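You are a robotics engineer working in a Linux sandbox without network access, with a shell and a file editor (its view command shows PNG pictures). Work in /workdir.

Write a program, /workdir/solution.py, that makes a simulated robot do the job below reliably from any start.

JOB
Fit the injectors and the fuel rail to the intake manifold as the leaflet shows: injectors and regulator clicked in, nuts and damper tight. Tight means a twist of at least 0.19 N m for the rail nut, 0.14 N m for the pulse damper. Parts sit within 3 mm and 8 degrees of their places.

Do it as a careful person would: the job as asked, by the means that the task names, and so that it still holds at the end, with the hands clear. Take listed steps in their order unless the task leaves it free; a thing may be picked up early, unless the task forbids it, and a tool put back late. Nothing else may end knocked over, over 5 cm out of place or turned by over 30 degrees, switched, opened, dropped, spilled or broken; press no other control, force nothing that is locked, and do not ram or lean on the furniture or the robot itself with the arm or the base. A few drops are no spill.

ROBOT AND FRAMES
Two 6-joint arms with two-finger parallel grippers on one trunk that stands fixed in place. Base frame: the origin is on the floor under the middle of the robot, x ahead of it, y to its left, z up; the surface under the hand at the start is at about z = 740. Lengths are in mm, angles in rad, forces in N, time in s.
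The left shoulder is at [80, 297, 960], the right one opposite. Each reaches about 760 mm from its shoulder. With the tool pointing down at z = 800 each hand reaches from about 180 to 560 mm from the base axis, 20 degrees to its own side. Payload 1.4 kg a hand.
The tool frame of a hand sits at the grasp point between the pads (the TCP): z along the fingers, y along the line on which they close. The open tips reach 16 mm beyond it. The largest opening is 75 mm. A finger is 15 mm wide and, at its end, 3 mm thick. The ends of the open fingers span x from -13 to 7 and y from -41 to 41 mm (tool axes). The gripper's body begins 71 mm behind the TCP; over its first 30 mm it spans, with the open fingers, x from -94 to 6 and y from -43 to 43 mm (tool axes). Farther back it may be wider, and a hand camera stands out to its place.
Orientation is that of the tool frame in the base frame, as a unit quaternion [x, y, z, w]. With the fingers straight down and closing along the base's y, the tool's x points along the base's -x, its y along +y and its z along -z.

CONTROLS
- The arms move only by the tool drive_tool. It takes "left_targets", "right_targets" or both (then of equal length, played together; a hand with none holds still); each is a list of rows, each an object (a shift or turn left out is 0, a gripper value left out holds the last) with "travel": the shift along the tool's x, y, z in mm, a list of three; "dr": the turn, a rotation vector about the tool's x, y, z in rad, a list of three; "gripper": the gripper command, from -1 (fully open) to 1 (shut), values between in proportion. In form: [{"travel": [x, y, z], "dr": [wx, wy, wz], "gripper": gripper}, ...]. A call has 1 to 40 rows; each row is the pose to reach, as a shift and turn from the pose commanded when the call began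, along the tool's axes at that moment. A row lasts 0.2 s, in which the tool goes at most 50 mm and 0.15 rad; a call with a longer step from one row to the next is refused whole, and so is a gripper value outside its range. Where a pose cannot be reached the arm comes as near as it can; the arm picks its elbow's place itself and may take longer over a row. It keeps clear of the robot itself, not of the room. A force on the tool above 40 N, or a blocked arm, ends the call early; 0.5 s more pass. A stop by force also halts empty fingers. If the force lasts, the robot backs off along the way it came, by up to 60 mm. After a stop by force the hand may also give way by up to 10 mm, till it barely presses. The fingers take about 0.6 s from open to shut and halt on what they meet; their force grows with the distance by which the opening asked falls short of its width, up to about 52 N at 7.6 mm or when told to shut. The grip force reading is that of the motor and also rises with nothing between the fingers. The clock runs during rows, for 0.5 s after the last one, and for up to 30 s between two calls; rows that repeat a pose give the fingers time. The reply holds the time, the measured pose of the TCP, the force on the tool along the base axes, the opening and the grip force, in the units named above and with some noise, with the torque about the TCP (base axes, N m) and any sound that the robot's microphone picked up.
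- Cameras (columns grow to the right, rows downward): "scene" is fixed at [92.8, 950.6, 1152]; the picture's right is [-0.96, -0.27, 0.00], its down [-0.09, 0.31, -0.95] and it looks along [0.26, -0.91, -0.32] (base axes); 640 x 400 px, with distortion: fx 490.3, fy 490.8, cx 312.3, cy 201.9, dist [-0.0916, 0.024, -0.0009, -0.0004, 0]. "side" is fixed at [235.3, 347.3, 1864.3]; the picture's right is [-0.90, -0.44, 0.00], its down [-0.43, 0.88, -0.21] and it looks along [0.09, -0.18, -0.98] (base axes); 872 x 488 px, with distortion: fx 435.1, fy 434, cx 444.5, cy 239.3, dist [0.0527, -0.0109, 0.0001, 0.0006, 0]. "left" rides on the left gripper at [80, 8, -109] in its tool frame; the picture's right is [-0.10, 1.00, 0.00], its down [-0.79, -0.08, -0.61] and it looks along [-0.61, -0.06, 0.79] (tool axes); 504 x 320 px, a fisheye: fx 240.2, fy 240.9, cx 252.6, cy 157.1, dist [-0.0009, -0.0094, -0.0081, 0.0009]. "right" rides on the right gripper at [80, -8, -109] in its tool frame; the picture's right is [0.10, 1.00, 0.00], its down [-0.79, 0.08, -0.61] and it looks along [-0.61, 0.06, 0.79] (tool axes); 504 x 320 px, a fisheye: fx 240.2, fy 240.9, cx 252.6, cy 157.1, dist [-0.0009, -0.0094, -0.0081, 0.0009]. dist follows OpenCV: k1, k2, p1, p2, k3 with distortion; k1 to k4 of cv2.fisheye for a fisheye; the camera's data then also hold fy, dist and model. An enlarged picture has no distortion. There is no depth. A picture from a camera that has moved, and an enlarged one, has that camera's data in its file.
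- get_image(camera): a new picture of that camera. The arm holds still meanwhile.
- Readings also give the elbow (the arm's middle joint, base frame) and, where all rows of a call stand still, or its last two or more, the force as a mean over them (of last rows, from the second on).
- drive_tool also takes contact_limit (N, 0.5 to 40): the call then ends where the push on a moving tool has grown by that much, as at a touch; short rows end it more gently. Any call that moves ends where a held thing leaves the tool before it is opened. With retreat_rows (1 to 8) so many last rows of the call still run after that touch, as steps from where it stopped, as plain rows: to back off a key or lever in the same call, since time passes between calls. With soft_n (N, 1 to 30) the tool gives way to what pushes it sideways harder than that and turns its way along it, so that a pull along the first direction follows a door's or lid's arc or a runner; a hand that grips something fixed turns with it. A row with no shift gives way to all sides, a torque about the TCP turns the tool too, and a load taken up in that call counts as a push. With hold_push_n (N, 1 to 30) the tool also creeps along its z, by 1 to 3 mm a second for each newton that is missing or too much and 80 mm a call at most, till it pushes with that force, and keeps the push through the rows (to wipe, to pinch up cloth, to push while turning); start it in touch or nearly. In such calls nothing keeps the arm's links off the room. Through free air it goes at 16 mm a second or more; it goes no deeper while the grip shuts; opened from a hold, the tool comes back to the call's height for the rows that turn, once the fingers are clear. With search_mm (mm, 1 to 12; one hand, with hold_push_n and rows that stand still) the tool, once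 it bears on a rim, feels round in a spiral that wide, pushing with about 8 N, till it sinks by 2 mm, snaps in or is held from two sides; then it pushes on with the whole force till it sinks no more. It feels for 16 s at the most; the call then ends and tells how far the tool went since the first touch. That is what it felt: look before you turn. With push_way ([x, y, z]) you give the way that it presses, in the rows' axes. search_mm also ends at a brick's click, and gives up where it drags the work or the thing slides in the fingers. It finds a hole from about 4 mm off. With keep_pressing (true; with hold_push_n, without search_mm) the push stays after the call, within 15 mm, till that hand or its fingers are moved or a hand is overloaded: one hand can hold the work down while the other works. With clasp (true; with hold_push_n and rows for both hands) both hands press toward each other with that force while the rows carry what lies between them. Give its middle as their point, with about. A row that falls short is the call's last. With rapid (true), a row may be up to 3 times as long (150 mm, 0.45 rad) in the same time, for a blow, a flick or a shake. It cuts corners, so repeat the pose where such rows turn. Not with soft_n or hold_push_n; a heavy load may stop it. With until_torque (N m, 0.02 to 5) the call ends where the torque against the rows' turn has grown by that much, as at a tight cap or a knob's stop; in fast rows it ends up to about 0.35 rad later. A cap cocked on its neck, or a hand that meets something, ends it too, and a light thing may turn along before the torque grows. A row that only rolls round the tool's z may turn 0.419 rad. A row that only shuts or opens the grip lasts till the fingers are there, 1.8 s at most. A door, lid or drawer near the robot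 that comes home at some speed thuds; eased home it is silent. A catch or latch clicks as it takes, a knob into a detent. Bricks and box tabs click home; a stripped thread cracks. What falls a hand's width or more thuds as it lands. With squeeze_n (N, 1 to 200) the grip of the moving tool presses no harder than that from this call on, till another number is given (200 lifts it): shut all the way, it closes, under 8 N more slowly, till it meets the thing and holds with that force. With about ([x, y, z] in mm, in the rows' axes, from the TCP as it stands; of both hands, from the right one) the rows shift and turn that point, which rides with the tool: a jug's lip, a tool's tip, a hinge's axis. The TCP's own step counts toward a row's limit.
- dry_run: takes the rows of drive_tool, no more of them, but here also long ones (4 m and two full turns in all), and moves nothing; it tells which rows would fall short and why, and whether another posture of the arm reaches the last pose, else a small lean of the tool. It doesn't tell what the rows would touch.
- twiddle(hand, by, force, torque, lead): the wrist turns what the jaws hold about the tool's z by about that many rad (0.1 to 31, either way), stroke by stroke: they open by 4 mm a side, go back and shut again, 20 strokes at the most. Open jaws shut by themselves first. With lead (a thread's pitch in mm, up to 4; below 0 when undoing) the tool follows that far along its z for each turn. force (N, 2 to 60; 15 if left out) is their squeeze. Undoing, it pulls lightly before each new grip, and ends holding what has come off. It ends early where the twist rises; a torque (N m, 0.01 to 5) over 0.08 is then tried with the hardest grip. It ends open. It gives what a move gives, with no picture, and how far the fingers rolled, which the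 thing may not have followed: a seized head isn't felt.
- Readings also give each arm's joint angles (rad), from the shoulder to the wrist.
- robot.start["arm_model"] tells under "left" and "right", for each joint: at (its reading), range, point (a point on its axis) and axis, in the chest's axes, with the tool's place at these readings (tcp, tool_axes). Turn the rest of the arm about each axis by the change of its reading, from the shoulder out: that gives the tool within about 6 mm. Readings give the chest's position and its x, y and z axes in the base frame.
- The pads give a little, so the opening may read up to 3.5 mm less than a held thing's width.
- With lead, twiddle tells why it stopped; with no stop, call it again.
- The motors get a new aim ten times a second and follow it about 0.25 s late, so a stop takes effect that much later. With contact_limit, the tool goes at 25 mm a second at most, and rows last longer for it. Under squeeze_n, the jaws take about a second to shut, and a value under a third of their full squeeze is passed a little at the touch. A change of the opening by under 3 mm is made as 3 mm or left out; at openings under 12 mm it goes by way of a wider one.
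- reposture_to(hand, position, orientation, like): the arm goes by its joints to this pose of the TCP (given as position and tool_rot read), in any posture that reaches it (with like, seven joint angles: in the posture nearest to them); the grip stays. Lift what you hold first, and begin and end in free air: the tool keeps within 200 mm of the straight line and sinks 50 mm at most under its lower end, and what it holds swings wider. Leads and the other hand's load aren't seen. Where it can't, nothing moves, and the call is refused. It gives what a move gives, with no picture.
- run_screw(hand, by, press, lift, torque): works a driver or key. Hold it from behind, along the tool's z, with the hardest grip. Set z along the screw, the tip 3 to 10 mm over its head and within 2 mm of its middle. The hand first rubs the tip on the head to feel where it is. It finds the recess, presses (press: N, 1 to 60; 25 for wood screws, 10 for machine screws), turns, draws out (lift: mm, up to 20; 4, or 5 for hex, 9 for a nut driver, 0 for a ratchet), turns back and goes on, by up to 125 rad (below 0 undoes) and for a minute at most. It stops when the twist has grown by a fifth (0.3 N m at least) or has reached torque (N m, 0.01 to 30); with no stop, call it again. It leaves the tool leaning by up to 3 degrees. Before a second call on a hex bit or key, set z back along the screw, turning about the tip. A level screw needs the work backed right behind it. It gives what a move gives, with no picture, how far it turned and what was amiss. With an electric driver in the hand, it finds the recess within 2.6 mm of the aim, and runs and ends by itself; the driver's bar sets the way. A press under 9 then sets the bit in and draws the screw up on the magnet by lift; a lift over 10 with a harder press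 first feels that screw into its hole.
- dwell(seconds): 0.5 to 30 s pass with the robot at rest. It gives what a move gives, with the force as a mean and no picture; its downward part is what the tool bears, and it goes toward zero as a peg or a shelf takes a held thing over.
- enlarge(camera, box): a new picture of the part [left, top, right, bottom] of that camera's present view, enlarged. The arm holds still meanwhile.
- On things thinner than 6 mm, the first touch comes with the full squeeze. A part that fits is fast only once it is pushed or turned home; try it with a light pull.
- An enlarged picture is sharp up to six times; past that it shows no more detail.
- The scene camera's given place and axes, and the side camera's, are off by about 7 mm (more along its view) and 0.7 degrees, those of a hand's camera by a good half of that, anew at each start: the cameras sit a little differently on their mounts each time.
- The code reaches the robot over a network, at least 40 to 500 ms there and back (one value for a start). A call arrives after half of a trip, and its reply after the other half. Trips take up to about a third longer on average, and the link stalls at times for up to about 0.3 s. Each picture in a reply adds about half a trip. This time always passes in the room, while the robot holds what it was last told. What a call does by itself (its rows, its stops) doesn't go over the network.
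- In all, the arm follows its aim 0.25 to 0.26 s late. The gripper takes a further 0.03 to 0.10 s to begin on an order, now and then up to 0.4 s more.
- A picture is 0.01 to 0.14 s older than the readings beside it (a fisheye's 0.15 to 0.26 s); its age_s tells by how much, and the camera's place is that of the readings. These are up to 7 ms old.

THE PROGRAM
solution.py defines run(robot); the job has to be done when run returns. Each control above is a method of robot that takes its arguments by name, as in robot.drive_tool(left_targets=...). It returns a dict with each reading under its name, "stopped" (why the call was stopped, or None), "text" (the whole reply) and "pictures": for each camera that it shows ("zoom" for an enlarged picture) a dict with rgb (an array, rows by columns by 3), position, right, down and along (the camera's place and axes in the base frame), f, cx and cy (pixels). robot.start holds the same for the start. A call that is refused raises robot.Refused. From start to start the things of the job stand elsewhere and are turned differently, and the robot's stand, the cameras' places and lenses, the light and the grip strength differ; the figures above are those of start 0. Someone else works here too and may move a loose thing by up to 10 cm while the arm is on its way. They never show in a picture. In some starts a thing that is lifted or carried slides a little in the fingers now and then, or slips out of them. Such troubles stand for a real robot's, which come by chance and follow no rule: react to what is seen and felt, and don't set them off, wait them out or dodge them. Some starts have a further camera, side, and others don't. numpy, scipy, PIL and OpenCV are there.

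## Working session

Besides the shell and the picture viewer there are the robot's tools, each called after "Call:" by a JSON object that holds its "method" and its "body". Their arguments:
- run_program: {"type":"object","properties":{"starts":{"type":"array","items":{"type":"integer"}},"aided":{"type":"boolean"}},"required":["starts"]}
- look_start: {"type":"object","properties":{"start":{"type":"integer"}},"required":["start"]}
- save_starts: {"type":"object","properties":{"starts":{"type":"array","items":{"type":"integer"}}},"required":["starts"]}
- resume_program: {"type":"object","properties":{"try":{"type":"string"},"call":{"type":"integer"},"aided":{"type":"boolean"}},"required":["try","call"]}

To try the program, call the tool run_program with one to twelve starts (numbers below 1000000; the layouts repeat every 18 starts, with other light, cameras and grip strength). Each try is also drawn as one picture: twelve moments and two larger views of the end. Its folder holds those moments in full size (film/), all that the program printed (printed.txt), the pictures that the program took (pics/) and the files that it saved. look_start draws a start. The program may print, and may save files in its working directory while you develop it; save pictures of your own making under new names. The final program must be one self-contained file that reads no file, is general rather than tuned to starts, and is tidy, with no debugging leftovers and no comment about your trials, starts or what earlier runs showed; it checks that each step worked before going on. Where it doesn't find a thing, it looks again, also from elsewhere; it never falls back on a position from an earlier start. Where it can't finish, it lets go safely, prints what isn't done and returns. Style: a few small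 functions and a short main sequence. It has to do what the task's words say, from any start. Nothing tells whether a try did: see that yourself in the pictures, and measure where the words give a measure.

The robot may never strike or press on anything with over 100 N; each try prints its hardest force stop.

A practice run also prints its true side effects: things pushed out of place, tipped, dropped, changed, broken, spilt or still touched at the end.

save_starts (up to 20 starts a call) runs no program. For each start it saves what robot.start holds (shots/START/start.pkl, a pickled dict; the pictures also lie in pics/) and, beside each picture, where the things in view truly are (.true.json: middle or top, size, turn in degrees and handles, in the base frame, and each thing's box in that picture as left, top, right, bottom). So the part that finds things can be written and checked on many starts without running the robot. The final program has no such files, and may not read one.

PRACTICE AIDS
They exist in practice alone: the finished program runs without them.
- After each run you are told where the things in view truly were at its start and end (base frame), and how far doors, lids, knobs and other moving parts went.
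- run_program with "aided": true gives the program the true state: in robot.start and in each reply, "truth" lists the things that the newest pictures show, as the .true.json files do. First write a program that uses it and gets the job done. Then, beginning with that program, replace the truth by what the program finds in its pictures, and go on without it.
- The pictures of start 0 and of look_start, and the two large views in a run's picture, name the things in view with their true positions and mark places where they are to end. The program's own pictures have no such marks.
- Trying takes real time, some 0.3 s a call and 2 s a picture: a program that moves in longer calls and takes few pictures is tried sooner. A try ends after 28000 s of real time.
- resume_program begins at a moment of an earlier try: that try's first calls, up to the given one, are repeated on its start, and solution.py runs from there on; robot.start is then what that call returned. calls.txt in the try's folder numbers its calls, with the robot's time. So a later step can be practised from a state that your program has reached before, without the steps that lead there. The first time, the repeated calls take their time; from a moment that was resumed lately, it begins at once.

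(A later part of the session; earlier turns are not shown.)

```bash
cd /workdir && cat src/e_routes.py src/f_sight.py
```

```text
# ---------------------------------------------------------------- keeping clear of things

def margin(points):
    """The room that the hand needs at points in its frame: the more, the farther from the fingertips."""
    return np.clip(0.06 * norm(points - PINCH, axis=-1) - 1, 0, 9)


@functools.lru_cache(maxsize=None)
def hand_skin():
    """Points on the shut hand, the room that each needs, and how each moves with the gap."""
    jaws = np.vstack([Shape(*fingers(0)[:2]).skin(6), Shape(*fingers(0)[2:6]).skin(15)])
    points = np.vstack([jaws, Shape(fingers(0)[6], *HAND_BODY).skin(22)])
    return points, margin(points), np.sign(points) * Y / 2 * (np.arange(len(points)) < len(jaws))[:, None]


def hand_points(gap):
    points, needs, travel = hand_skin()
    return points + travel * gap, needs


def arm_solids(arm, q, gap):
    """The arm as a list of shapes with their poses; its links include the room that the robot keeps round them."""
    joints = np.vstack([[0, 0, -90], chain(q + arm.error[6:12])[0]])
    links = Shape(*[Tube(-45, norm(b - a) + 45, 70, at=frame(a, b - a, Y + 0.1)) for a, b in zip(joints, joints[1:])])
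    return [(links, arm.base()), (HAND_BODY, arm.tool(q)), (fingers(round(gap)), arm.tool(q))]


def obstacles(arm, but=None, other=True):
    """What the arm must keep clear of, as shapes with their poses."""
    out = [(thing.shape, thing.at) for thing in arm.things if thing is not but and thing.arm is not arm]
    out += [(STAND, arm.base() @ inverse(arm.shoulder))] + [(shape, arm.things[0].at) for shape in ROOM]
    return out + (arm_solids(arm.other, arm.other.q, arm.other.gap) if other else [])


def clearance(points, needs, solids, limit=25.0, floor=TABLE):
    """For each set of points, the least room to spare; up to a limit."""
    room = np.minimum((points[..., 2] - floor - needs).min(-1), limit)
    needs = np.broadcast_to(needs, points.shape[1])
    middle = points.mean(1)
    reach = (norm(points - middle[:, None], axis=-1) + needs).max(1)
    for shape, at in solids:
        back = inverse(at)
        outside = norm(np.maximum(np.abs(apply(back, middle) - shape.middle) - shape.high + shape.middle, 0), axis=1)
        near = np.flatnonzero((outside < reach + limit) & (room > -3))
        if len(near):
            local = apply(back, points[near].reshape(-1, 3))
            spare = np.maximum(shape.low - local, local - shape.high).max(1) - np.tile(needs, len(near))
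            close = spare < np.repeat(room[near], len(needs))
            spare[close] = shape.distance(local[close], limit + needs.max()) - np.tile(needs, len(near))[close]
            room[near] = np.minimum(room[near], spare.reshape(len(near), -1).min(1))
    return room


def own_room(joints, tools):
    """How much room the camera and the fingertips leave to the arm's own shoulder and upper arm."""
    shares = np.linspace(0, 1, 8)[:, None]
    limb = np.concatenate(np.broadcast_arrays(joints[:, :1] * shares, -90 * Z * shares), 1)
    return norm(apply(tools, [[88, 0, -120], PINCH])[:, :, None] - limb[:, None], axis=-1).min((1, 2)) - 80


def room_for(arm, q, gap, solids, load=None):
    """The clearance of the arm, and of what it holds, at each of many joint angles."""
    if len(q) > 400:
        return np.concatenate([room_for(arm, part, gap, solids, load) for part in np.array_split(q, len(q) // 200)])
    joints, tools = chain(q + arm.error[6:12])
    own, tools = own_room(joints, tools), arm.base() @ tools @ nudged(np.eye(4), arm.error[12:] + arm.wander)
    hand, needs = hand_points(gap)
    if load:
        hand, needs = np.vstack([hand, apply(load.hold, load.kind.skin)]), np.r_[needs, np.zeros(len(load.kind.skin))]
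    links = np.concatenate([joints[:, :1] + np.linspace(0, 1, 7)[:, None] * (joints[:, 1:2] - joints[:, :1]),
                            joints[:, 2:]], 1)
    tips = apply(inverse(tools), np.vstack([apply(at, shape.tips) for shape, at in solids] + [0 * Z]))
    spare = Shape(*fingers(round(gap)), *HAND_BODY).distance(tips.reshape(-1, 3), 38).reshape(len(q), -1) - TIP - margin(tips)
    return np.min([own, spare.min(1), clearance(apply(tools, hand), needs, solids),
                   clearance(apply(arm.base(), links), 42.0, solids)], 0)


def reachable(q):
    return np.clip(q, LOW + 0.08 + np.eye(6)[2] * 0.36, HIGH - 0.08)


def home(arm):
    return pose([270, 390 * arm.sign, 1010], turn(Z * 0.4 * arm.sign) @ DOWN @ turn(-Y * 0.1))


def detours(arm, target):
    """Lists of joint angles to pass on the way to a pose, the shortest first."""
    def raised(tool, lift):
        return reachable(arm.angles(shifted(tool, Z * lift)))

    yield []
    for lift in (25, 60, 110, 180):
        level = max(arm.at[2, 3], target[2, 3]) + lift
        ends = [raised(tool, level - tool[2, 3]) for tool in (arm.at, target)]
        yield from (ends[:1], ends[1:], ends, [raised(arm.at, lift), raised(target, lift)])
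    yield [raised(arm.at, 60), arm.angles(home(arm)), raised(target, 60)]
    chance = np.random.default_rng(0)
    for _ in range(60):
        backs = [raised(tool @ pose(-Z * chance.uniform(0, 60)), chance.uniform(0, 120)) for tool in (arm.at, target)]
        yield [backs[0], reachable((backs[0] + backs[1]) / 2 + chance.normal(0, 0.35, 6)), backs[1]]


def route(arm, target):
    """A dense path of joint angles to a pose that keeps clear of everything, if there is one."""
    solids, best = obstacles(arm), (-8, None)
    for stops in detours(arm, target):
        stops = [arm.q, *stops, arm.angles(target)]
        path = np.vstack([arm.q] + [np.linspace(a, b, int(norm(b - a) / 0.04) + 3)[1:] for a, b in zip(stops, stops[1:])])
        room = room_for(arm, path, arm.gap, solids, arm.load)
        gone = np.r_[0, np.cumsum(norm(np.diff(chain(path)[1][:, :3, 3], axis=0), axis=1))]
        wanted = np.minimum(np.minimum(room[0] + 0.15 * gone, room[-1] + 0.15 * (gone[-1] - gone)) - 2, 18)
        best = max(best, ((room - wanted).min(), path), key=lambda pair: pair[0])
        if best[0] >= 0:
            break
    return best[1]


def move(arm, target):
    arm.forget(arm.angles(target))
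    path = route(arm, target)
    if path is None:
        raise Trouble(f"the {arm.side} arm finds no free way")
    arm.mishaps.append(target)
    arm.follow(path)
    if norm(arm.force) > 14:
        raise Trouble(f"the {arm.side} arm has met something")
    arm.mishaps.pop()


def park(arm):
    if norm(arm.at[:3, 3] - home(arm)[:3, 3]) > 30:
        move(arm, home(arm))


def unseen(arm, points, eye, but=None):
    """Which of the points are hidden from the eye."""
    return np.any([shape.hides(apply(inverse(at), points), apply(inverse(at), eye))
                   for shape, at in obstacles(arm, but)], axis=0)


def vantages(arm, point, distance, slope, tried, but):
    """Poses from which the arm's camera sees the point well, and from another side than those tried."""
    yaw, fall, away = grid(np.arange(-2.2, 2.3, 0.2), np.arange(0.35, 1.6, 0.12), distance * np.array([1, 1.3, 1.7, 2.2])).T
    rays = np.c_[np.cos(fall) * np.cos(yaw), np.cos(fall) * np.sin(yaw), -np.sin(fall)]
    rots = turns(Z, yaw) @ DOWN @ turns(Y, fall - 1.26)
    eyes = point - rays * away[:, None]
    tools = pose(eyes - rots @ arm.mount[:3, 3], rots)
    q = arm.angles(tools)
    cost = np.abs(fall - slope) + 2 * np.log(away / distance) + 0.2 * np.abs(q[:, 4:]).sum(1) + 0.1 * norm(q - arm.q, axis=1)
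    cost += arm.shyness(tools) + sum(2 * (rays @ unit(point - eye)) ** 4 for eye in tried)
    order = np.array([i for i in np.argsort(cost) if arm.leeway(q[i]) > 0.08][:300], int)
    if len(order):
        order = order[room_for(arm, q[order], arm.gap, obstacles(arm), arm.load) > 20][:60]
    hidden = [unseen(arm, point + grid([-8, 0, 8], [-8, 0, 8], [-4, 6]), eyes[i], but).mean() for i in order]
    return tools[order[np.argsort(cost[order] + 5 * np.array(hidden))]]


def go_and_see(arm, point, distance, slope, tried=(), but=None):
    """Takes the arm's camera to where it sees the point; tells whether it could."""
    for target in vantages(arm, point, distance, slope, tried, but)[:15:3]:
        if route(arm, target) is not None:
            move(arm, target)
            return True
    return False


# ---------------------------------------------------------------- finding things

@functools.lru_cache(maxsize=3)
def edge_maps(view, blur):
    """For each of eight directions, how much more of an edge across it each pixel is than its surroundings."""
    dx, dy = (cv2.Sobel(view.smooth, cv2.CV_32F, *order) / 4 for order in ((1, 0), (0, 1)))
    xx, xy, yy = ((a * b).sum(-1) for a, b in ((dx, dx), (dx, dy), (dy, dy)))
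    maps = []
    for a in np.arange(8) * np.pi / 8:
        share = (xx * np.cos(a) ** 2 + xy * np.sin(2 * a) + yy * np.sin(a) ** 2) / (xx + yy + 1e-9)
        edge = (share ** 3 * (xx + yy) / (xx + yy + 0.04)).astype(np.float32)
        maps.append(cv2.GaussianBlur(edge, (0, 0), blur) - cv2.blur(edge, (41, 41)))
    return np.array(maps)


def screens_for(view, but):
    """What may hide a thing in a view, with poses in the camera's frame."""
    back = inverse(view.at)
    others = [(thing.shape, back @ thing.at) for thing in view.arm.things if thing is not but]
    other_hand = view.arm.other
    return view.hand + others + [(shape, back @ other_hand.at) for shape in (fingers(round(other_hand.gap)), HAND_BODY)]


def edge_scores(view, maps, outline, pixels):
    """How well an outline lies on edges, for many places in the picture of its points."""
    bins = np.round(np.arctan2(outline.normal[:, 1], outline.normal[:, 0]) * 8 / np.pi).astype(int) % 8
    whole = np.clip(pixels.round().astype(int), 0, view.size - 1)
    return (maps[bins, whole[..., 1], whole[..., 0]] * view.inside(pixels)).sum(-1) / (len(bins) + 5)


def sureness(outlines):
    sure = np.concatenate([outline.sure for outline in outlines])
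    return sure.sum() / (len(sure) + 8)


def first_sight(view, manifold, reach):
    """The sureness, pose and doubt of a camera, when both it and the manifold's place are hardly known."""
    def fitted(camera, start=None):
        swings = [difference(camera, turned(camera, axis * 1e-3, manifold.middle)) * 70 for axis in np.eye(3)]
        root = np.transpose([*np.eye(6)[:3] * 12, *swings])
        numbers, doubt, outlines = fit(
            lambda x: [(view, manifold.shape, inverse(nudged(camera, root @ x)) @ manifold.at, view.hand)],
            np.ones(6), [22, 16, 10, 5, 3], start)
        return sureness(outlines), nudged(camera, root @ numbers), root @ doubt @ root.T

    maps, guesses = edge_maps(view, 2.2), []
    shifts = grid(np.arange(-reach, reach, 4.5), np.arange(-1.4 * reach, 1.4 * reach, 4.5), [0])
    for yaw in np.arange(-0.24, 0.25, 0.04):
        at = manifold.at @ upright([0, 0, 0], yaw)
        outline = Outline(view, manifold.shape, inverse(view.at) @ at, step=14)
        scores = edge_scores(view, maps, outline, view.project(apply(at, outline.points) + shifts[:, None]))
        guesses += [(scores[i], shifted(at, shifts[i])) for i in np.argsort(-scores)[:60]]
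    best = max((fitted(manifold.at @ inverse(at) @ view.at) for _, at in apart(guesses, 25)[:8]), key=lambda one: one[0])
    for start in np.r_[np.eye(6)[2:], -np.eye(6)[2:]] * 1.3:
        best = max(best, fitted(best[1], start), key=lambda one: one[0])
    return best


def apart(guesses, gap):
    """The best guesses (score, pose), without those that lie near a better one."""
    kept = []
    for score, at in sorted(guesses, key=lambda guess: -guess[0]):
        if all(norm(at[:3, 3] - other[:3, 3]) + 40 * norm(at[:3, :3] - other[:3, :3]) > gap for _, other in kept):
            kept.append((score, at))
    return kept


def play_of(thing, spread=None):
    """The axes, in a thing's frame, along and about which its pose is in doubt, and by how much."""
    if not thing.arm:
        return pose(thing.shape.middle), spread or [0.8, 0.8, 0.5, 0.002, 0.025, 0.004]
    tool, spine = inverse(thing.hold), thing.kind.spine[:3, 2]
    axes = frame(apply(tool, PINCH), spine, np.cross(tool[:3, 1], spine))
    return axes, [3, 1, 5, 0.01, 0.05, 0.004] if thing.kind is RAIL else [2, 1, 2, 0.02, 0.06, 0.04]


def measure(views, thing=None, spread=None, good=0.52):
    """Fits the cameras, and a thing, to the manifold and to what is fitted to it, all at once. Tells how well.

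    It starts anew from elsewhere, some times, till the fit is good.
    """
    arms, things = list(dict.fromkeys(view.arm for view in views)), views[0].arm.things
    free = [other for other in things if other is thing or other.fitted and other.kind is RAIL]
    shown = [things[0], *free] + [other for other in things if other.fitted and other.kind is INJECTOR and other not in free]
    roots, plays = [arm.root() for arm in arms], [play_of(other, spread if other is thing else None) for other in free]
    screens = {(view, other): screens_for(view, other) for view in views for other in shown}

    def poses(x):
        steps = iter(x.reshape(-1, 6))
        at = {arm: nudged(arm.at @ arm.mount, root @ next(steps)) for arm, root in zip(arms, roots)}
        for other, (axes, _) in zip(free, plays):
            base = other.seat if other.fitted else other.rest
            base = at[other.arm] @ inverse(other.arm.mount) @ other.hold if other.arm else base
            at[other] = base @ nudged(axes, next(steps)) @ inverse(axes)
        return at

    def placed(x):
        at = poses(x)
        backs = {arm: inverse(at[arm]) for arm in arms}
        return [(view, other.shape, backs[view.arm] @ at.get(other, other.rest), screens[view, other])
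                for view in views for other in shown]

    def attempt(spans, start=None):
        numbers, doubt, outlines = fit(placed, spread, spans, start)
        groups = [[o for o in outlines if o.view.arm is arm and o.shape is not (thing and thing.shape)] for arm in arms]
        groups += [outlines[shown.index(thing)::len(shown)]] if thing else []
        return [sureness(group) for group in groups], numbers, doubt

    spread, wide = np.concatenate([np.ones(6 * len(arms))] + [play for _, play in plays]), [9, 5, 2.5, 1.2]
    things_still = np.where(np.arange(len(spread)) < 6 * len(arms), 1, 0.02)
    found = [attempt([1.5, 1.2], fit(placed, spread * things_still, wide[:3])[0]), attempt(wide)]
    for count, start in enumerate([*np.random.default_rng(0).normal(0, spread, (8, len(spread))), None]):
        sure, numbers, doubt = max(found, key=lambda one: min(one[0]) + one[0][-1])
        if start is None or min(sure) > 0.52 and sure[-1] > good:
            break
        found.append(attempt(wide[1:], numbers + start * (things_still < 1)) if count % 2 else attempt(wide, start))
    if min(sure) > 0.38:
        at = poses(numbers)
        for i, (arm, root) in enumerate(zip(arms, roots)):
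            arm.learn(at[arm], root @ doubt[6 * i:6 * i + 6, 6 * i:6 * i + 6] @ root.T * (1 if sure[i] > 0.5 else 100))
        for other in free:
            other.rest, other.hold = at[other], inverse(other.arm.at) @ at[other] if other.arm else None
        for view in views:
            view.at = at[view.arm]
    return min(sure)


def twist_of(views, thing):
    """By how much a thing is turned about its axis from its known pose, going by the part that sticks out of it."""
    stub, yaws, scores = Shape(thing.shape[-1]), np.arange(-30, 31) * 0.02, 0
    for view in (view for view in views if view.model != "fisheye"):
        local, maps = inverse(view.at) @ thing.at, edge_maps(view, 1.5)
        screens = screens_for(view, thing) + [(Shape(*thing.shape[:-1]), local)]
        outlines = [Outline(view, stub, local @ upright(0 * Z, yaw), screens, 1.5) for yaw in yaws]
        scores = scores + np.array([edge_scores(view, maps, outline, outline.origin) for outline in outlines])
    return yaws[np.argmax(scores)] if np.ndim(scores) else 0.0


def pictures(arm, points, size):
    """A whole picture, and enlarged ones of those points that the camera can see."""
    arm.rest()
    whole = arm.picture()
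    return [whole] + [arm.picture(point, size) for point in np.array(points)[in_sight(whole, points)]]


def fit_mount(arm):
    """Learns from the fingers' outlines how the camera sits on the hand."""
    views = []
    for gap in (22, 75):
        arm.jaws(gap)
        arm.rest()
        views.append((arm.picture(apply(arm.at, [-8, 0, 0]), 125), fingers(round(arm.gap, 1))))
    mount = arm.mount
    numbers, _, outlines = fit(lambda x: [(view, shape, inverse(nudged(mount, x)), [], 1.0) for view, shape in views],
                               [3] * 3 + [0.005] * 3, [8, 4, 1.8, 1])
    if sureness(outlines) > 0.4:
        arm.mount = nudged(mount, numbers)
```

Call:
{"method": "resume_program", "body": {"try": "runs/049_start70", "call": 894, "aided": true}}

```text
start 70: the program ran to its end; ended at 1810 s after 248 calls; force stops 0; side effects: none; picture: runs/055_start70/film.png
truly, at the start (base frame, mm): injector seal middle [391.0, 428.0, 772.0], turned -87.0 degrees; injector seal middle [417.0, 397.0, 772.0], turned -87.0 degrees; injector seal middle [395.0, 364.0, 772.0], turned -87.0 degrees; injector seal middle [420.0, 334.0, 772.0], turned -87.0 degrees; rail spacer middle [403.0, -139.0, 783.0], turned -99.0 degrees; rail spacer middle [395.0, -188.0, 783.0], turned -99.0 degrees; fuel rail middle [393.0, 100.0, 777.0], turned -86.0 degrees; fuel injector middle [455.0, 252.0, 749.0], turned 161.0 degrees; fuel injector middle [697.0, 215.0, 750.0], turned 21.0 degrees; fuel injector middle [664.0, 382.0, 749.0], turned -83.0 degrees; fuel injector middle [648.0, 471.0, 749.0], turned 96.0 degrees; rail nut middle [462.0, -147.0, 771.0], turned -99.0 degrees; rail nut middle [455.0, -197.0, 771.0], turned -99.0 degrees;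 pressure regulator middle [534.0, -334.0, 758.0], turned -85.0 degrees; pulse damper middle [419.0, -235.0, 781.0], turned -99.0 degrees; yellow nut driver middle [533.0, -246.0, 808.0], turned -99.0 degrees
truly, at the end (base frame, mm): injector seal middle [526.0, 144.0, 789.0], turned -143.0 degrees; injector seal middle [525.0, 56.0, 789.0], turned 80.0 degrees; injector seal middle [525.0, 232.0, 789.0], turned 67.0 degrees; injector seal middle [525.0, -32.0, 789.0], turned -73.0 degrees; rail spacer middle [403.0, -139.0, 783.0], turned -99.0 degrees; rail spacer middle [395.0, -188.0, 783.0], turned -99.0 degrees; fuel rail middle [392.0, 100.0, 777.0], turned -83.0 degrees; fuel injector middle [516.0, -32.0, 816.0], turned -92.0 degrees; fuel injector middle [697.0, 215.0, 750.0], turned 21.0 degrees; fuel injector middle [517.0, 228.0, 817.0], turned -60.0 degrees; fuel injector middle [516.0, 56.0, 816.0], turned -90.0 degrees; rail nut middle [462.0, -147.0, 771.0], turned -99.0 degrees; rail nut middle [455.0, -197.0, 771.0], turned -99.0 degrees; pressure regulator middle [534.0, -334.0, 758.0], turned -85.0 degrees; pulse damper middle [419.0, -235.0, 781.0], turned -99.0 degrees; leaflet middle [842.0, 202.0, 873.0], turned -90.0 degrees
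Trouble: the injector is not where it was.
Trouble: the injector has been shifted.
Trouble: the injector is not where it was.
Trouble: the injector has been shifted.
Trouble: the injector is not where it was.
Trouble: the injector has been shifted.
Trouble: the injector is not where it was.
Trouble: the injector has been shifted.
Trouble: the injector has been shifted.
Trouble: the injector is not where it was.
GAVE UP the injector is not where it was
```

```bash
cd /workdir && cat src/g_find.py src/h_survey.py
```

```text
# ---------------------------------------------------------------- finding loose things

# Each colour's ranges of hue, saturation and brightness, measured from the manifold's grey.
COLOURS = {"green": (135, 161, 0.33, 9, -9, 9), "red": (-8, 20, 0.4, 9, -9, 9), "orange": (25, 44, 0.48, 9, -9, 9),
           "wood": (43, 72, 0.2, 0.75, -9, 9), "gold": (63, 110, 0.5, 1.3, -9, 9), "yellow": (70, 95, 1.1, 9, -9, 9),
           "black": (-180, 180, 0, 0.35, -9, -0.9), "dark": (-180, 180, 0, 0.35, -9, -0.55),
           "white": (-180, 180, 0, 0.15, 0.05, 9)}
BASES = (MANIFOLD, SEAL_BOARD, FITTINGS_BOARD, RAIL_REST)


def open_pixels(view):
    """Which pixels the hand does not cover."""
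    mask, (shape, local) = np.ones(view.rgb.shape[:2], np.float32), view.hand[0]
    for solid in shape:
        cv2.fillConvexPoly(mask, cv2.convexHull(view.pixels(apply(local, solid.corners)).astype(np.int32)), 0)
    return mask


@functools.lru_cache(maxsize=8)
def coloured(view, colour):
    r, g, b = np.moveaxis(view.smooth - view.arm.grey, -1, 0)
    values = np.degrees(np.arctan2(g - b, r - g)), np.hypot(g - b, r - g), (r + g + b) / 3
    ranges = np.reshape(COLOURS[colour], (3, 2))
    return open_pixels(view) * np.all([(v >= low) & (v <= high) for v, (low, high) in zip(values, ranges)], axis=0)


def in_sight(view, points):
    pixels = view.project(points)
    return view.inside(pixels, 2) & (sample(open_pixels(view), pixels[None])[0] > 0.5)


def first_hit(things, starts, rays):
    """Where rays that run downward meet the table or what stands on it as a base."""
    heights = np.arange(TABLE + 75, TABLE - 0.5, -1.0)
    points = starts[..., None, :] + rays[..., None, :] * ((heights - starts[..., 2:]) / rays[..., 2:])[..., None]
    hit = points[..., 2] <= TABLE
    for thing in things:
        if thing.kind in BASES:
            hit |= (thing.shape.distance(apply(inverse(thing.at), points.reshape(-1, 3)), 1) <= 0).reshape(hit.shape)
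    return points[np.arange(len(points)), hit.argmax(-1)]


def ground(things, points):
    return first_hit(things, np.reshape(points, (-1, 3)), -Z)[:, 2]


def crowds(view, mask, size):
    """The rays through the densest parts of a mask, for patches of some mm, and where they meet the ground."""
    eye, middle = view.at[:3, 3], view.rays(view.size * [0.5, 0.2 if view.model == "fisheye" else 0.5])[0]
    size = view.focal[0] * size * max(-middle[2], 0.3) / (eye[2] - TABLE)
    share = cv2.GaussianBlur(mask, (0, 0), size)
    tops = (share == ndimage.maximum_filter(share, int(3 * size) + 3)) & (share > 0.08)
    pixels = np.argwhere(tops)[np.argsort(-share[tops])][:80, ::-1]
    rays = view.rays(np.vstack([view.centre, pixels]))[1:]
    rays = rays[view.inside(pixels, 2) & (rays[:, 2] < -0.3)]
    return rays, first_hit(view.arm.things, eye, rays)


def lies_within(things, places, corners):
    local = apply(inverse(things[0].at), places)[:, :2]
    return ((local > corners[0]) & (local < corners[1])).all(1)


def spots(view, kind, count=6):
    """The likeliest places of a thing of this kind, by its colour, that no known thing explains."""
    rays, hits = crowds(view, coloured(view, kind.colour), min(kind.paint.std(0).max() * 0.7, 30))
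    places = hits + rays * apply(kind.rests[0], kind.paint)[:, 2].mean() / rays[:, 2:]
    free = lies_within(view.arm.things, places, WORKPLACE)
    for thing in view.arm.things:
        place, hit, eye = (apply(inverse(thing.at), points) for points in (places, hits, view.at[:3, 3]))
        if thing.kind.colour == kind.colour:
            free &= ~thing.shape.hides(hit, eye) & (thing.shape.distance(hit, 10) > 3)
        if thing.kind not in BASES:
            free &= thing.shape.distance(place, 10) > 2
    return places[free][:count]


def bare_pixels(view, level, corners, step):
    """Which pixels look at a level, between some corners, with nothing known in the way."""
    columns, rows = (np.arange((step - 1) / 2, size, step) for size in view.size)
    points = view.on_level(grid(rows, columns)[:, ::-1], level)
    bare = lies_within(view.arm.things, points, corners)
    bare[bare] = ~unseen(view.arm, points[bare], view.at[:3, 3])
    return cv2.resize(bare.reshape(len(rows), -1).astype(np.float32), view.size) * open_pixels(view)


def blots(view, kind):
    """The places on the bare table where the picture shows edges; a grey thing has no colour to tell it by."""
    bare = cv2.erode(bare_pixels(view, TABLE + 1, INNER_TABLE, 4), np.ones((13, 13)))
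    rays, hits = crowds(view, bare * (norm(np.array(np.gradient(view.smooth.mean(-1))), axis=0) > 0.05), 0.4 * kind.shape.reach)
    return (hits + rays * kind.shape.middle[2] / rays[:, 2:])[:3]


def grain_of(kind):
    return float(np.clip(kind.shape.reach / 24, 0.9, 6))


def scan(view, kind, place, rests, yaws=(-np.pi, np.pi)):
    """Guesses (score, pose) of how a thing of the kind rests with its coloured part near a place."""
    grain, scale = grain_of(kind), view.focal[0] / norm(place - view.at[:3, 3])
    edges = edge_maps(view, round(max(grain * scale * 0.8, 1) * 2) / 2)
    colour = cv2.GaussianBlur(coloured(view, kind.colour), (0, 0), max(grain * scale * 0.5, 0.7))
    shifts, painted = grid(*[np.arange(-10, 11) * grain] * 2), []
    level = np.median(ground(view.arm.things, place + grid([-4, 0, 4], [-4, 0, 4], [0])))
    if view.model != "fisheye":
        bare = bare_pixels(view, level + 10, WORKPLACE, 12)
        edges, colour = edges * bare, colour * bare + 0.6 * (1 - bare)

    def pixels(points):
        here = view.project(points)
        return here + np.tensordot(shifts, [view.project(points + axis) - here for axis in (X, Y)], 1)

    for rest in rests:
        twins = max(1, sum(rest[2, :3] @ twin[:3, :3] @ rest[2, :3] > 0.999 for twin in kind.twins))
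        step = 2.5 * grain / kind.shape.reach if twins < 12 else 7
        for yaw in np.arange(yaws[0], min(yaws[1], yaws[0] + 2 * np.pi / twins), step):
            at = upright(Z * level, yaw) @ rest
            at = shifted(at, (place - apply(at, kind.paint).mean(0)) * [1, 1, 0])
            painted.append((sample(colour, pixels(apply(at, kind.paint))).mean(1), at))
    enough, guesses = 0.7 * max(shares.max() for shares, _ in painted), []
    for shares, at in painted:
        if shares.max() >= enough:
            outline = Outline(view, kind.shape, inverse(view.at) @ at, step=2.2 * grain)
            scores = edge_scores(view, edges, outline, pixels(apply(at, outline.points))) + 0.15 * shares
            guesses.append((scores.max(), shifted(at, np.r_[shifts[scores.argmax()], 0])))
    return apart(guesses, 8 * grain)


def refine(views, thing, spread, spans, axes=None, play=1.5):
    """Fits a thing's pose, which is in doubt by a spread along and about some axes. Returns its quality and pose.

    Pictures taken from elsewhere than the first may each be off by some play.
    """
    shape, at, middle = thing.shape, thing.at, thing.middle
    axes = pose(middle) if axes is None else axes
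    screens = [screens_for(view, thing) for view in views]
    apart_from_first = [norm(view.at[:3, 3] - views[0].at[:3, 3]) > 5 for view in views]

    def moved(x):
        return nudged(axes, x[:6]) @ inverse(axes) @ at

    def placed(x):
        offsets = iter(x[6:].reshape(-1, 3))
        return [(view, shape, inverse(view.at) @ shifted(moved(x), next(offsets) if off else 0), hiding)
                for view, off, hiding in zip(views, apart_from_first, screens)]

    numbers, _, outlines = fit(placed, np.r_[spread, [play] * 3 * sum(apart_from_first)], spans)
    return sureness(outlines) * min(1, 0.5 + tint(views, thing, moved(numbers))), moved(numbers)


def tint(views, thing, at):
    """The share of a thing's coloured part that shows its colour."""
    points, shares = apply(at, thing.kind.paint), []
    for view in views:
        seen, others = in_sight(view, points), [(other.shape, other.at) for other in view.arm.things if other is not thing]
        for shape, place in others + [(shape, at) for shape in thing.kind.unpainted]:
            seen &= ~shape.hides(*[apply(inverse(place), p) for p in (points, view.at[:3, 3])])
        shares += list(sample(coloured(view, thing.kind.colour), view.project(points)[None])[0][seen])
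    return sum(shares) / (len(shares) + 3)


def identify(views, kind, guesses, known=(0, None)):
    """The best quality and pose that a thing of the kind has, of some guesses and one that is known."""
    grain, slack = grain_of(kind), 0.25 if kind in (INJECTOR, REGULATOR) else 0.06 if kind is RAIL else 0.012
    spread, found = [3 * grain, 3 * grain, 2 + 20 * slack, slack, slack, 0.2], [known]
    for _, at in guesses:
        points = apply(at, kind.skin)
        best = sorted(views, key=lambda view: -in_sight(view, points).mean() / norm(view.at[:3, 3] - at[:3, 3]))[:4]
        found.append(refine(best, Thing(kind, at), spread, [3 * grain, 1.8 * grain, 0.7 * grain]))
    return max(found, key=lambda pair: pair[0])


def find_large(views, kind):
    """The best quality and pose of a large thing, from whole pictures."""
    seeds = [(view, place) for view in views for place in spots(view, kind, 2)]
    ring = kind.shape.reach * 0.8 * spun(12)[:, :3, 0]
    seeds.sort(key=lambda seed: seed[0].rays(seed[0].project(seed[1]))[0, 2] - in_sight(seed[0], seed[1] + ring).mean())
    chosen = []
    for view, place in seeds:
        if sum(norm(place - other) < 100 for _, other in chosen) < 2:
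            chosen.append((view, place))
    guesses = [guess for view, place in chosen[:6] for guess in scan(view, kind, place, kind.rests)[:2]]
    return identify(views, kind, guesses + [(0, shifted(views[0].arm.things[0].at, Z * (RAIL_SEAT + 5)))] * (kind is RAIL))


def find_leaflet(views, manifold):
    places = apply(manifold.at, grid([280, 380], [-180, -60, 60, 180], [140]))
    best = sorted(views, key=lambda view: -in_sight(view, places - [70, 0, 130]).sum())[:2]
    guesses = [guess for view in best for place in places for guess in scan(view, LEAFLET, place, LEAFLET.rests, (-0.5, 0.5))]
    return identify(views, LEAFLET, apart(guesses, 40)[:6])


# ---------------------------------------------------------------- the bench and what is on it

SEEN = 0.5
LARGE = {SEAL_BOARD: 0.4, FITTINGS_BOARD: 0.4, RAIL: 0.45, RAIL_REST: 0.5, LEAFLET: 0.4}
PARTS = {SEAL: 4, INJECTOR: 4, SPACER: 2, NUT: 2, REGULATOR: 1, DAMPER: 1, RAIL: 1, DRIVER: 1}
PINS = {SEAL: (SEAL_BOARD, [(-85, 48), (-61, 16), (-85, -16), (-61, -48)]),
        SPACER: (FITTINGS_BOARD, [(-75, 45.5), (-75, -4.5)]), NUT: (FITTINGS_BOARD, [(-15, 45.5), (-15, -4.5)]),
        DAMPER: (FITTINGS_BOARD, [(-45, -47)]), DRIVER: (FITTINGS_BOARD, [(69.5, -42)])}
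LEANING = {INJECTOR: [lying(10 + 35 * abs(slope) - 40 * slope, slope, roll)
                      for slope in (-0.7, -0.35, 0, 0.35, 0.7) for roll in np.arange(8) * np.pi / 4],
           REGULATOR: [lying(20 - 20 * slope, slope, roll) for slope in (-0.8, 0.3) for roll in np.arange(8) * np.pi / 4]}


class Bench:
    """The two arms and the things that are known."""

    def __init__(self, robot):
        self.manifold = Thing(MANIFOLD, pose([480, -10, TABLE]))
        self.things, self.lost, self.last_seen, self.views = [self.manifold], [], {}, []
        self.arms = [Arm(robot, side, self.things) for side in ("left", "right")]
        self.arms[0].other, self.arms[1].other = self.arms[::-1]

    def all(self, kind):
        return [thing for thing in self.things if thing.kind is kind]

    def nearest_arms(self, point):
        return sorted(self.arms, key=lambda arm: norm(arm.shoulder[:3, 3] - point))


@contextlib.contextmanager
def keeping_high(arm):
    """Keeps the arm over the height of whatever may lie on the table."""
    unknown = Thing(Kind("unknown", Box([200, -600, 0], [900, 900, 140])), pose(Z * TABLE))
    arm.things.append(unknown)
    try:
        yield unknown
    finally:
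        arm.things.remove(unknown)


def view_from_above(arm, point, distance, slope, tried=()):
    with keeping_high(arm) as unknown:
        return go_and_see(arm, point, distance, slope, tried, unknown)


def recall(views):
    """Sets an arm's readings back to those at which it took some pictures."""
    arm = views[0].arm
    arm.wander = np.zeros(6)
    arm.set_read(views[0].given @ inverse(arm.given_mount))
    for view in views:
        view.at = arm.at @ arm.mount
    return views


def learn_anew(manifold, anchor, seed, looks):
    """Learns an arm's errors from the manifold: from a seed look, then from all. Tells how many disagree.

    The anchor arm says where the manifold stands; the other one learns where it is itself.
    """
    arm, view = seed[0].arm, seed[0]
    arm.unlearn()
    _, camera, doubt = first_sight(recall(seed)[0], manifold, 150 if anchor else 70)
    off = (apply(view.at @ inverse(camera), manifold.middle) - manifold.middle) * [anchor, anchor, 0]
    manifold.rest = shifted(manifold.rest, off)
    arm.doubt[:2, :2] += np.eye(2) * (30 if anchor else 10) ** 2
    arm.learn(shifted(camera, off), 9 * doubt)
    return sum(measure(recall(views), good=0.65) < 0.5 or norm(arm.wander[:3]) > 6 for views in looks)


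def look_round(arm, manifold, anchor, out, across, tilt):
    """Finds the manifold and looks at it from some more sides. Returns the whole pictures if they agree."""
    with keeping_high(arm):
        move(arm, pose([out, across * arm.sign, 1040], turn(-Z * 0.35 * arm.sign) @ DOWN @ turn(-Y * tilt)))
    looks = [pictures(arm, [manifold.middle], 400)]
    if learn_anew(manifold, anchor, looks[0], looks):
        return []
    point = apply(manifold.at, [20, 60 * arm.sign, 40])
    for slope in (0.8, 1.3, 0.6):
        if view_from_above(arm, point, 300, slope, [views[0].at[:3, 3] for views in looks]):
            looks.append(pictures(arm, [point], 260))
    agree = len(looks) > 2 and any(learn_anew(manifold, anchor, seed, looks) <= odd for odd in (0, 1) for seed in looks)
    return [views[0] for views in looks] if agree else []


def calibrate(arm, manifold, anchor):
    """Learns the arm's errors and its camera's grey from the manifold. Returns the pictures."""
    for start in ((370, 110, 0.15), (400, 180, 0.3), (330, 60, 0.1), (420, 80, 0.2), (350, 150, 0.25)):
        if views := look_round(arm, manifold, anchor, *start):
            break
    else:
        raise Trouble("the manifold is not to be seen")
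    casting = apply(manifold.at, np.r_[grid([-10, 10], range(-150, 150, 10), [37]), grid([100, 112], range(-150, 140, 10), [66])])
    arm.grey = np.median(np.vstack([sample(view.smooth, view.project(casting)[None])[0][in_sight(view, casting)]
                                    for view in views]), 0)
    if anchor:
        off = np.r_[-arm.error[:2], 0]
        arm.error[:2], manifold.rest = 0, shifted(manifold.rest, off)
        arm.set_read(arm.read)
        for view in views:
            view.at = shifted(view.at, off)
    return views


def sweep(arm, slope=1.3):
    """Wide pictures of the arm's half of the table."""
    views = []
    for x, y in ((340, 120), (340, 380), (540, 430), (720, 400), (620, 200)):
        if view_from_above(arm, np.array([x, y * arm.sign, TABLE + 10]), 350, slope):
            arm.rest()
            views.append(arm.picture())
    return views


def get_bearings(bench):
    """Calibrates the arms that have not been yet, and keeps their wide pictures of the table."""
    for arm in bench.arms:
        with keeping_high(arm):
            park(arm)
    for arm in bench.arms:
        if all(view.arm is not arm for view in bench.views):
            fit_mount(arm)
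            bench.views += calibrate(arm, bench.manifold, not bench.views) + sweep(arm)
            with keeping_high(arm):
                park(arm)


def survey(bench):
    """Finds the large things, then the small ones."""
    for kind in LARGE:
        if not bench.all(kind):
            search(bench, kind, bench.views)
    if not bench.all(RAIL_REST):
        bench.things += [Thing(RAIL_REST, upright([*rail.at[:2, 3], TABLE], yaw_of(rail.at)))
                         for rail in bench.all(RAIL) if 8 < rail.at[2, 3] - TABLE < 30 and rail.at[2, 2] > 0.9]
    for kind in (DRIVER, SPACER, NUT, DAMPER, REGULATOR, SEAL, INJECTOR):
        if len(bench.all(kind)) < PARTS[kind]:
            search(bench, kind, bench.views, on_pins(bench, kind))
    for kind, count in PARTS.items():
        if len(bench.all(kind)) < count:
            with contextlib.suppress(Trouble):
                look_for(bench, kind)


def on_pins(bench, kind):
    """The places on the boards that are meant for things of the kind."""
    board_kind, pins = PINS.get(kind, (None, []))
    return [apply(board.at, [way * x, way * y, BOARD_TOP + kind.paint[:, 2].mean()]) for board in bench.all(board_kind)
            for way in np.sign(board.at[0, 0]) * np.array([1, -1]) for x, y in pins]


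def likely_places(kind, views):
    """Where there are signs of a thing of the kind, first where there are in most pictures."""
    for signs in (blots, spots) if kind is DAMPER else (spots, blots):
        seen = np.vstack([np.zeros((0, 3))] + [signs(view, kind) for view in views])
        for _ in range(7):
            if len(seen):
                near = norm(seen[:, None] - seen, axis=-1) < 25
                crowd = near[near.sum(1).argmax()]
                yield np.median(seen[crowd], 0)
                seen = seen[~crowd]


def grounded(bench, kind, at):
    """A thing that has been seen at a pose, raised a little if that has it sunk into the ground."""
    points = apply(at, kind.skin)
    return Thing(kind, shifted(at, Z * np.clip(ground(bench.things, points).min() - points[:, 2].min(), 0, 5)))


def credible(bench, thing, quality):
    """Whether a find is a further thing. It takes more in the manifold's shadows, and where finds have come to nothing."""
    def nearby(others, gap):
        return sum(other.kind is thing.kind and norm(other.middle - thing.middle) < gap for other in others)

    shaded = thing.kind in (SPACER, DAMPER) and MANIFOLD.shape.distance(apply(inverse(bench.manifold.at), [thing.middle])) < 25
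    return not nearby(bench.things, 10) and (quality > SEEN + 0.14 or not shaded and nearby(bench.lost, 15) < 2)


def search(bench, kind, views, places=()):
    """Finds things of the kind at some places or where wide pictures hint at them. Tells whether all are known."""
    if kind in LARGE:
        quality, at = find_leaflet(views, bench.manifold) if kind is LEAFLET else find_large(views, kind)
        bench.things += [grounded(bench, kind, at)] if quality > LARGE[kind] else []
        return bool(bench.all(kind))
    for place in itertools.chain(places, likely_places(kind, views)):
        if all(thing.shape.distance(apply(inverse(thing.at), [place]))[0] > 6 for thing in bench.all(kind)):
            quality, at = inspect(bench, kind, place)
            if quality > SEEN and credible(bench, Thing(kind, at), quality):
                bench.things.append(grounded(bench, kind, at))
        if len(bench.all(kind)) >= PARTS[kind]:
            return True
    return False


def look_for(bench, kind, near=None):
    """Looks for missing things of a kind: round a place, then all over the table, each time from other sides."""
    tried = []
    for slope in (1.3, 1.0, 0.8) if near is not None else ():
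        place = np.r_[near[:2], ground(bench.things, near) + 12]
        for arm in bench.nearest_arms(near):
            park(arm.other)
            if view_from_above(arm, place, 300, slope, tried):
                views = pictures(arm, [place], 300)
                if search(bench, kind, views, [] if tried or near[2] > place[2] + 20 else [place]):
                    return
                tried.append(views[0].at[:3, 3])
                break
    for slope, arm in itertools.product((1.0, 1.45, 0.7), bench.arms):
        park(arm.other)
        if search(bench, kind, sweep(arm, slope), on_pins(bench, kind)):
            return
    bench.lost.clear()
    raise Trouble(f"no further {kind.name} is to be found", 3)


def close_view(bench, place, size, tried):
    """An enlarged picture of a place, from where an arm is if that will do, else from a new side."""
    around = place + grid([-15, 15], [-15, 15], [5])
    for arm in bench.nearest_arms(place):
        camera = arm.at @ arm.mount
        local = apply(inverse(camera), around)
        near = norm(local, axis=1).max() < 280 and (unit(local)[:, 2] > 0.85).all()
        if tried or not near or fingers(round(arm.gap)).hides(apply(arm.mount, local), arm.mount[:3, 3]).any():
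            park(arm.other)
            if not go_and_see(arm, place, 200, 1.15, tried):
                continue
            arm.rest()
        return arm.picture(place, size)


def recognise(views, kind, place, before):
    """The best quality and pose of a thing of the kind near a place, given the best one so far."""
    best = identify(views, kind, scan(views[0], kind, place, kind.rests)[:3] + ([before] if before[0] else []))
    for spot in spots(views[0], kind, 3):
        if best[0] < SEEN and 6 < norm(spot - place) < 45:
            best = identify(views, kind, scan(views[0], kind, spot, kind.rests)[:2], best)
    if kind in LEANING and len(views) > 1 and 0.25 < best[0] < 0.56:
        heading = np.arctan2(best[1][1, 2], best[1][0, 2])
        for yaw in (heading, heading + np.pi):
            guesses = scan(views[0], kind, apply(best[1], kind.paint).mean(0), LEANING[kind], (yaw - 0.45, yaw + 0.45))
            best = identify(views, kind, guesses[:3], best)
    return best


def inspect(bench, kind, place):
    """The best quality and pose of a thing of the kind at a place. What can lean is seen from two sides."""
    views, best = [], (0, None)
    while len(views) < 3:
        view = close_view(bench, place, 2 * kind.shape.reach + 60, [view.at[:3, 3] for view in views])
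        if view is None:
            break
        views.insert(0, view)
        best = recognise(views, kind, place, best)
        if best[0] < 0.25 or best[0] > SEEN and (kind not in LEANING or len(views) > 1):
            break
        place = apply(best[1], kind.paint).mean(0)
    return best
```

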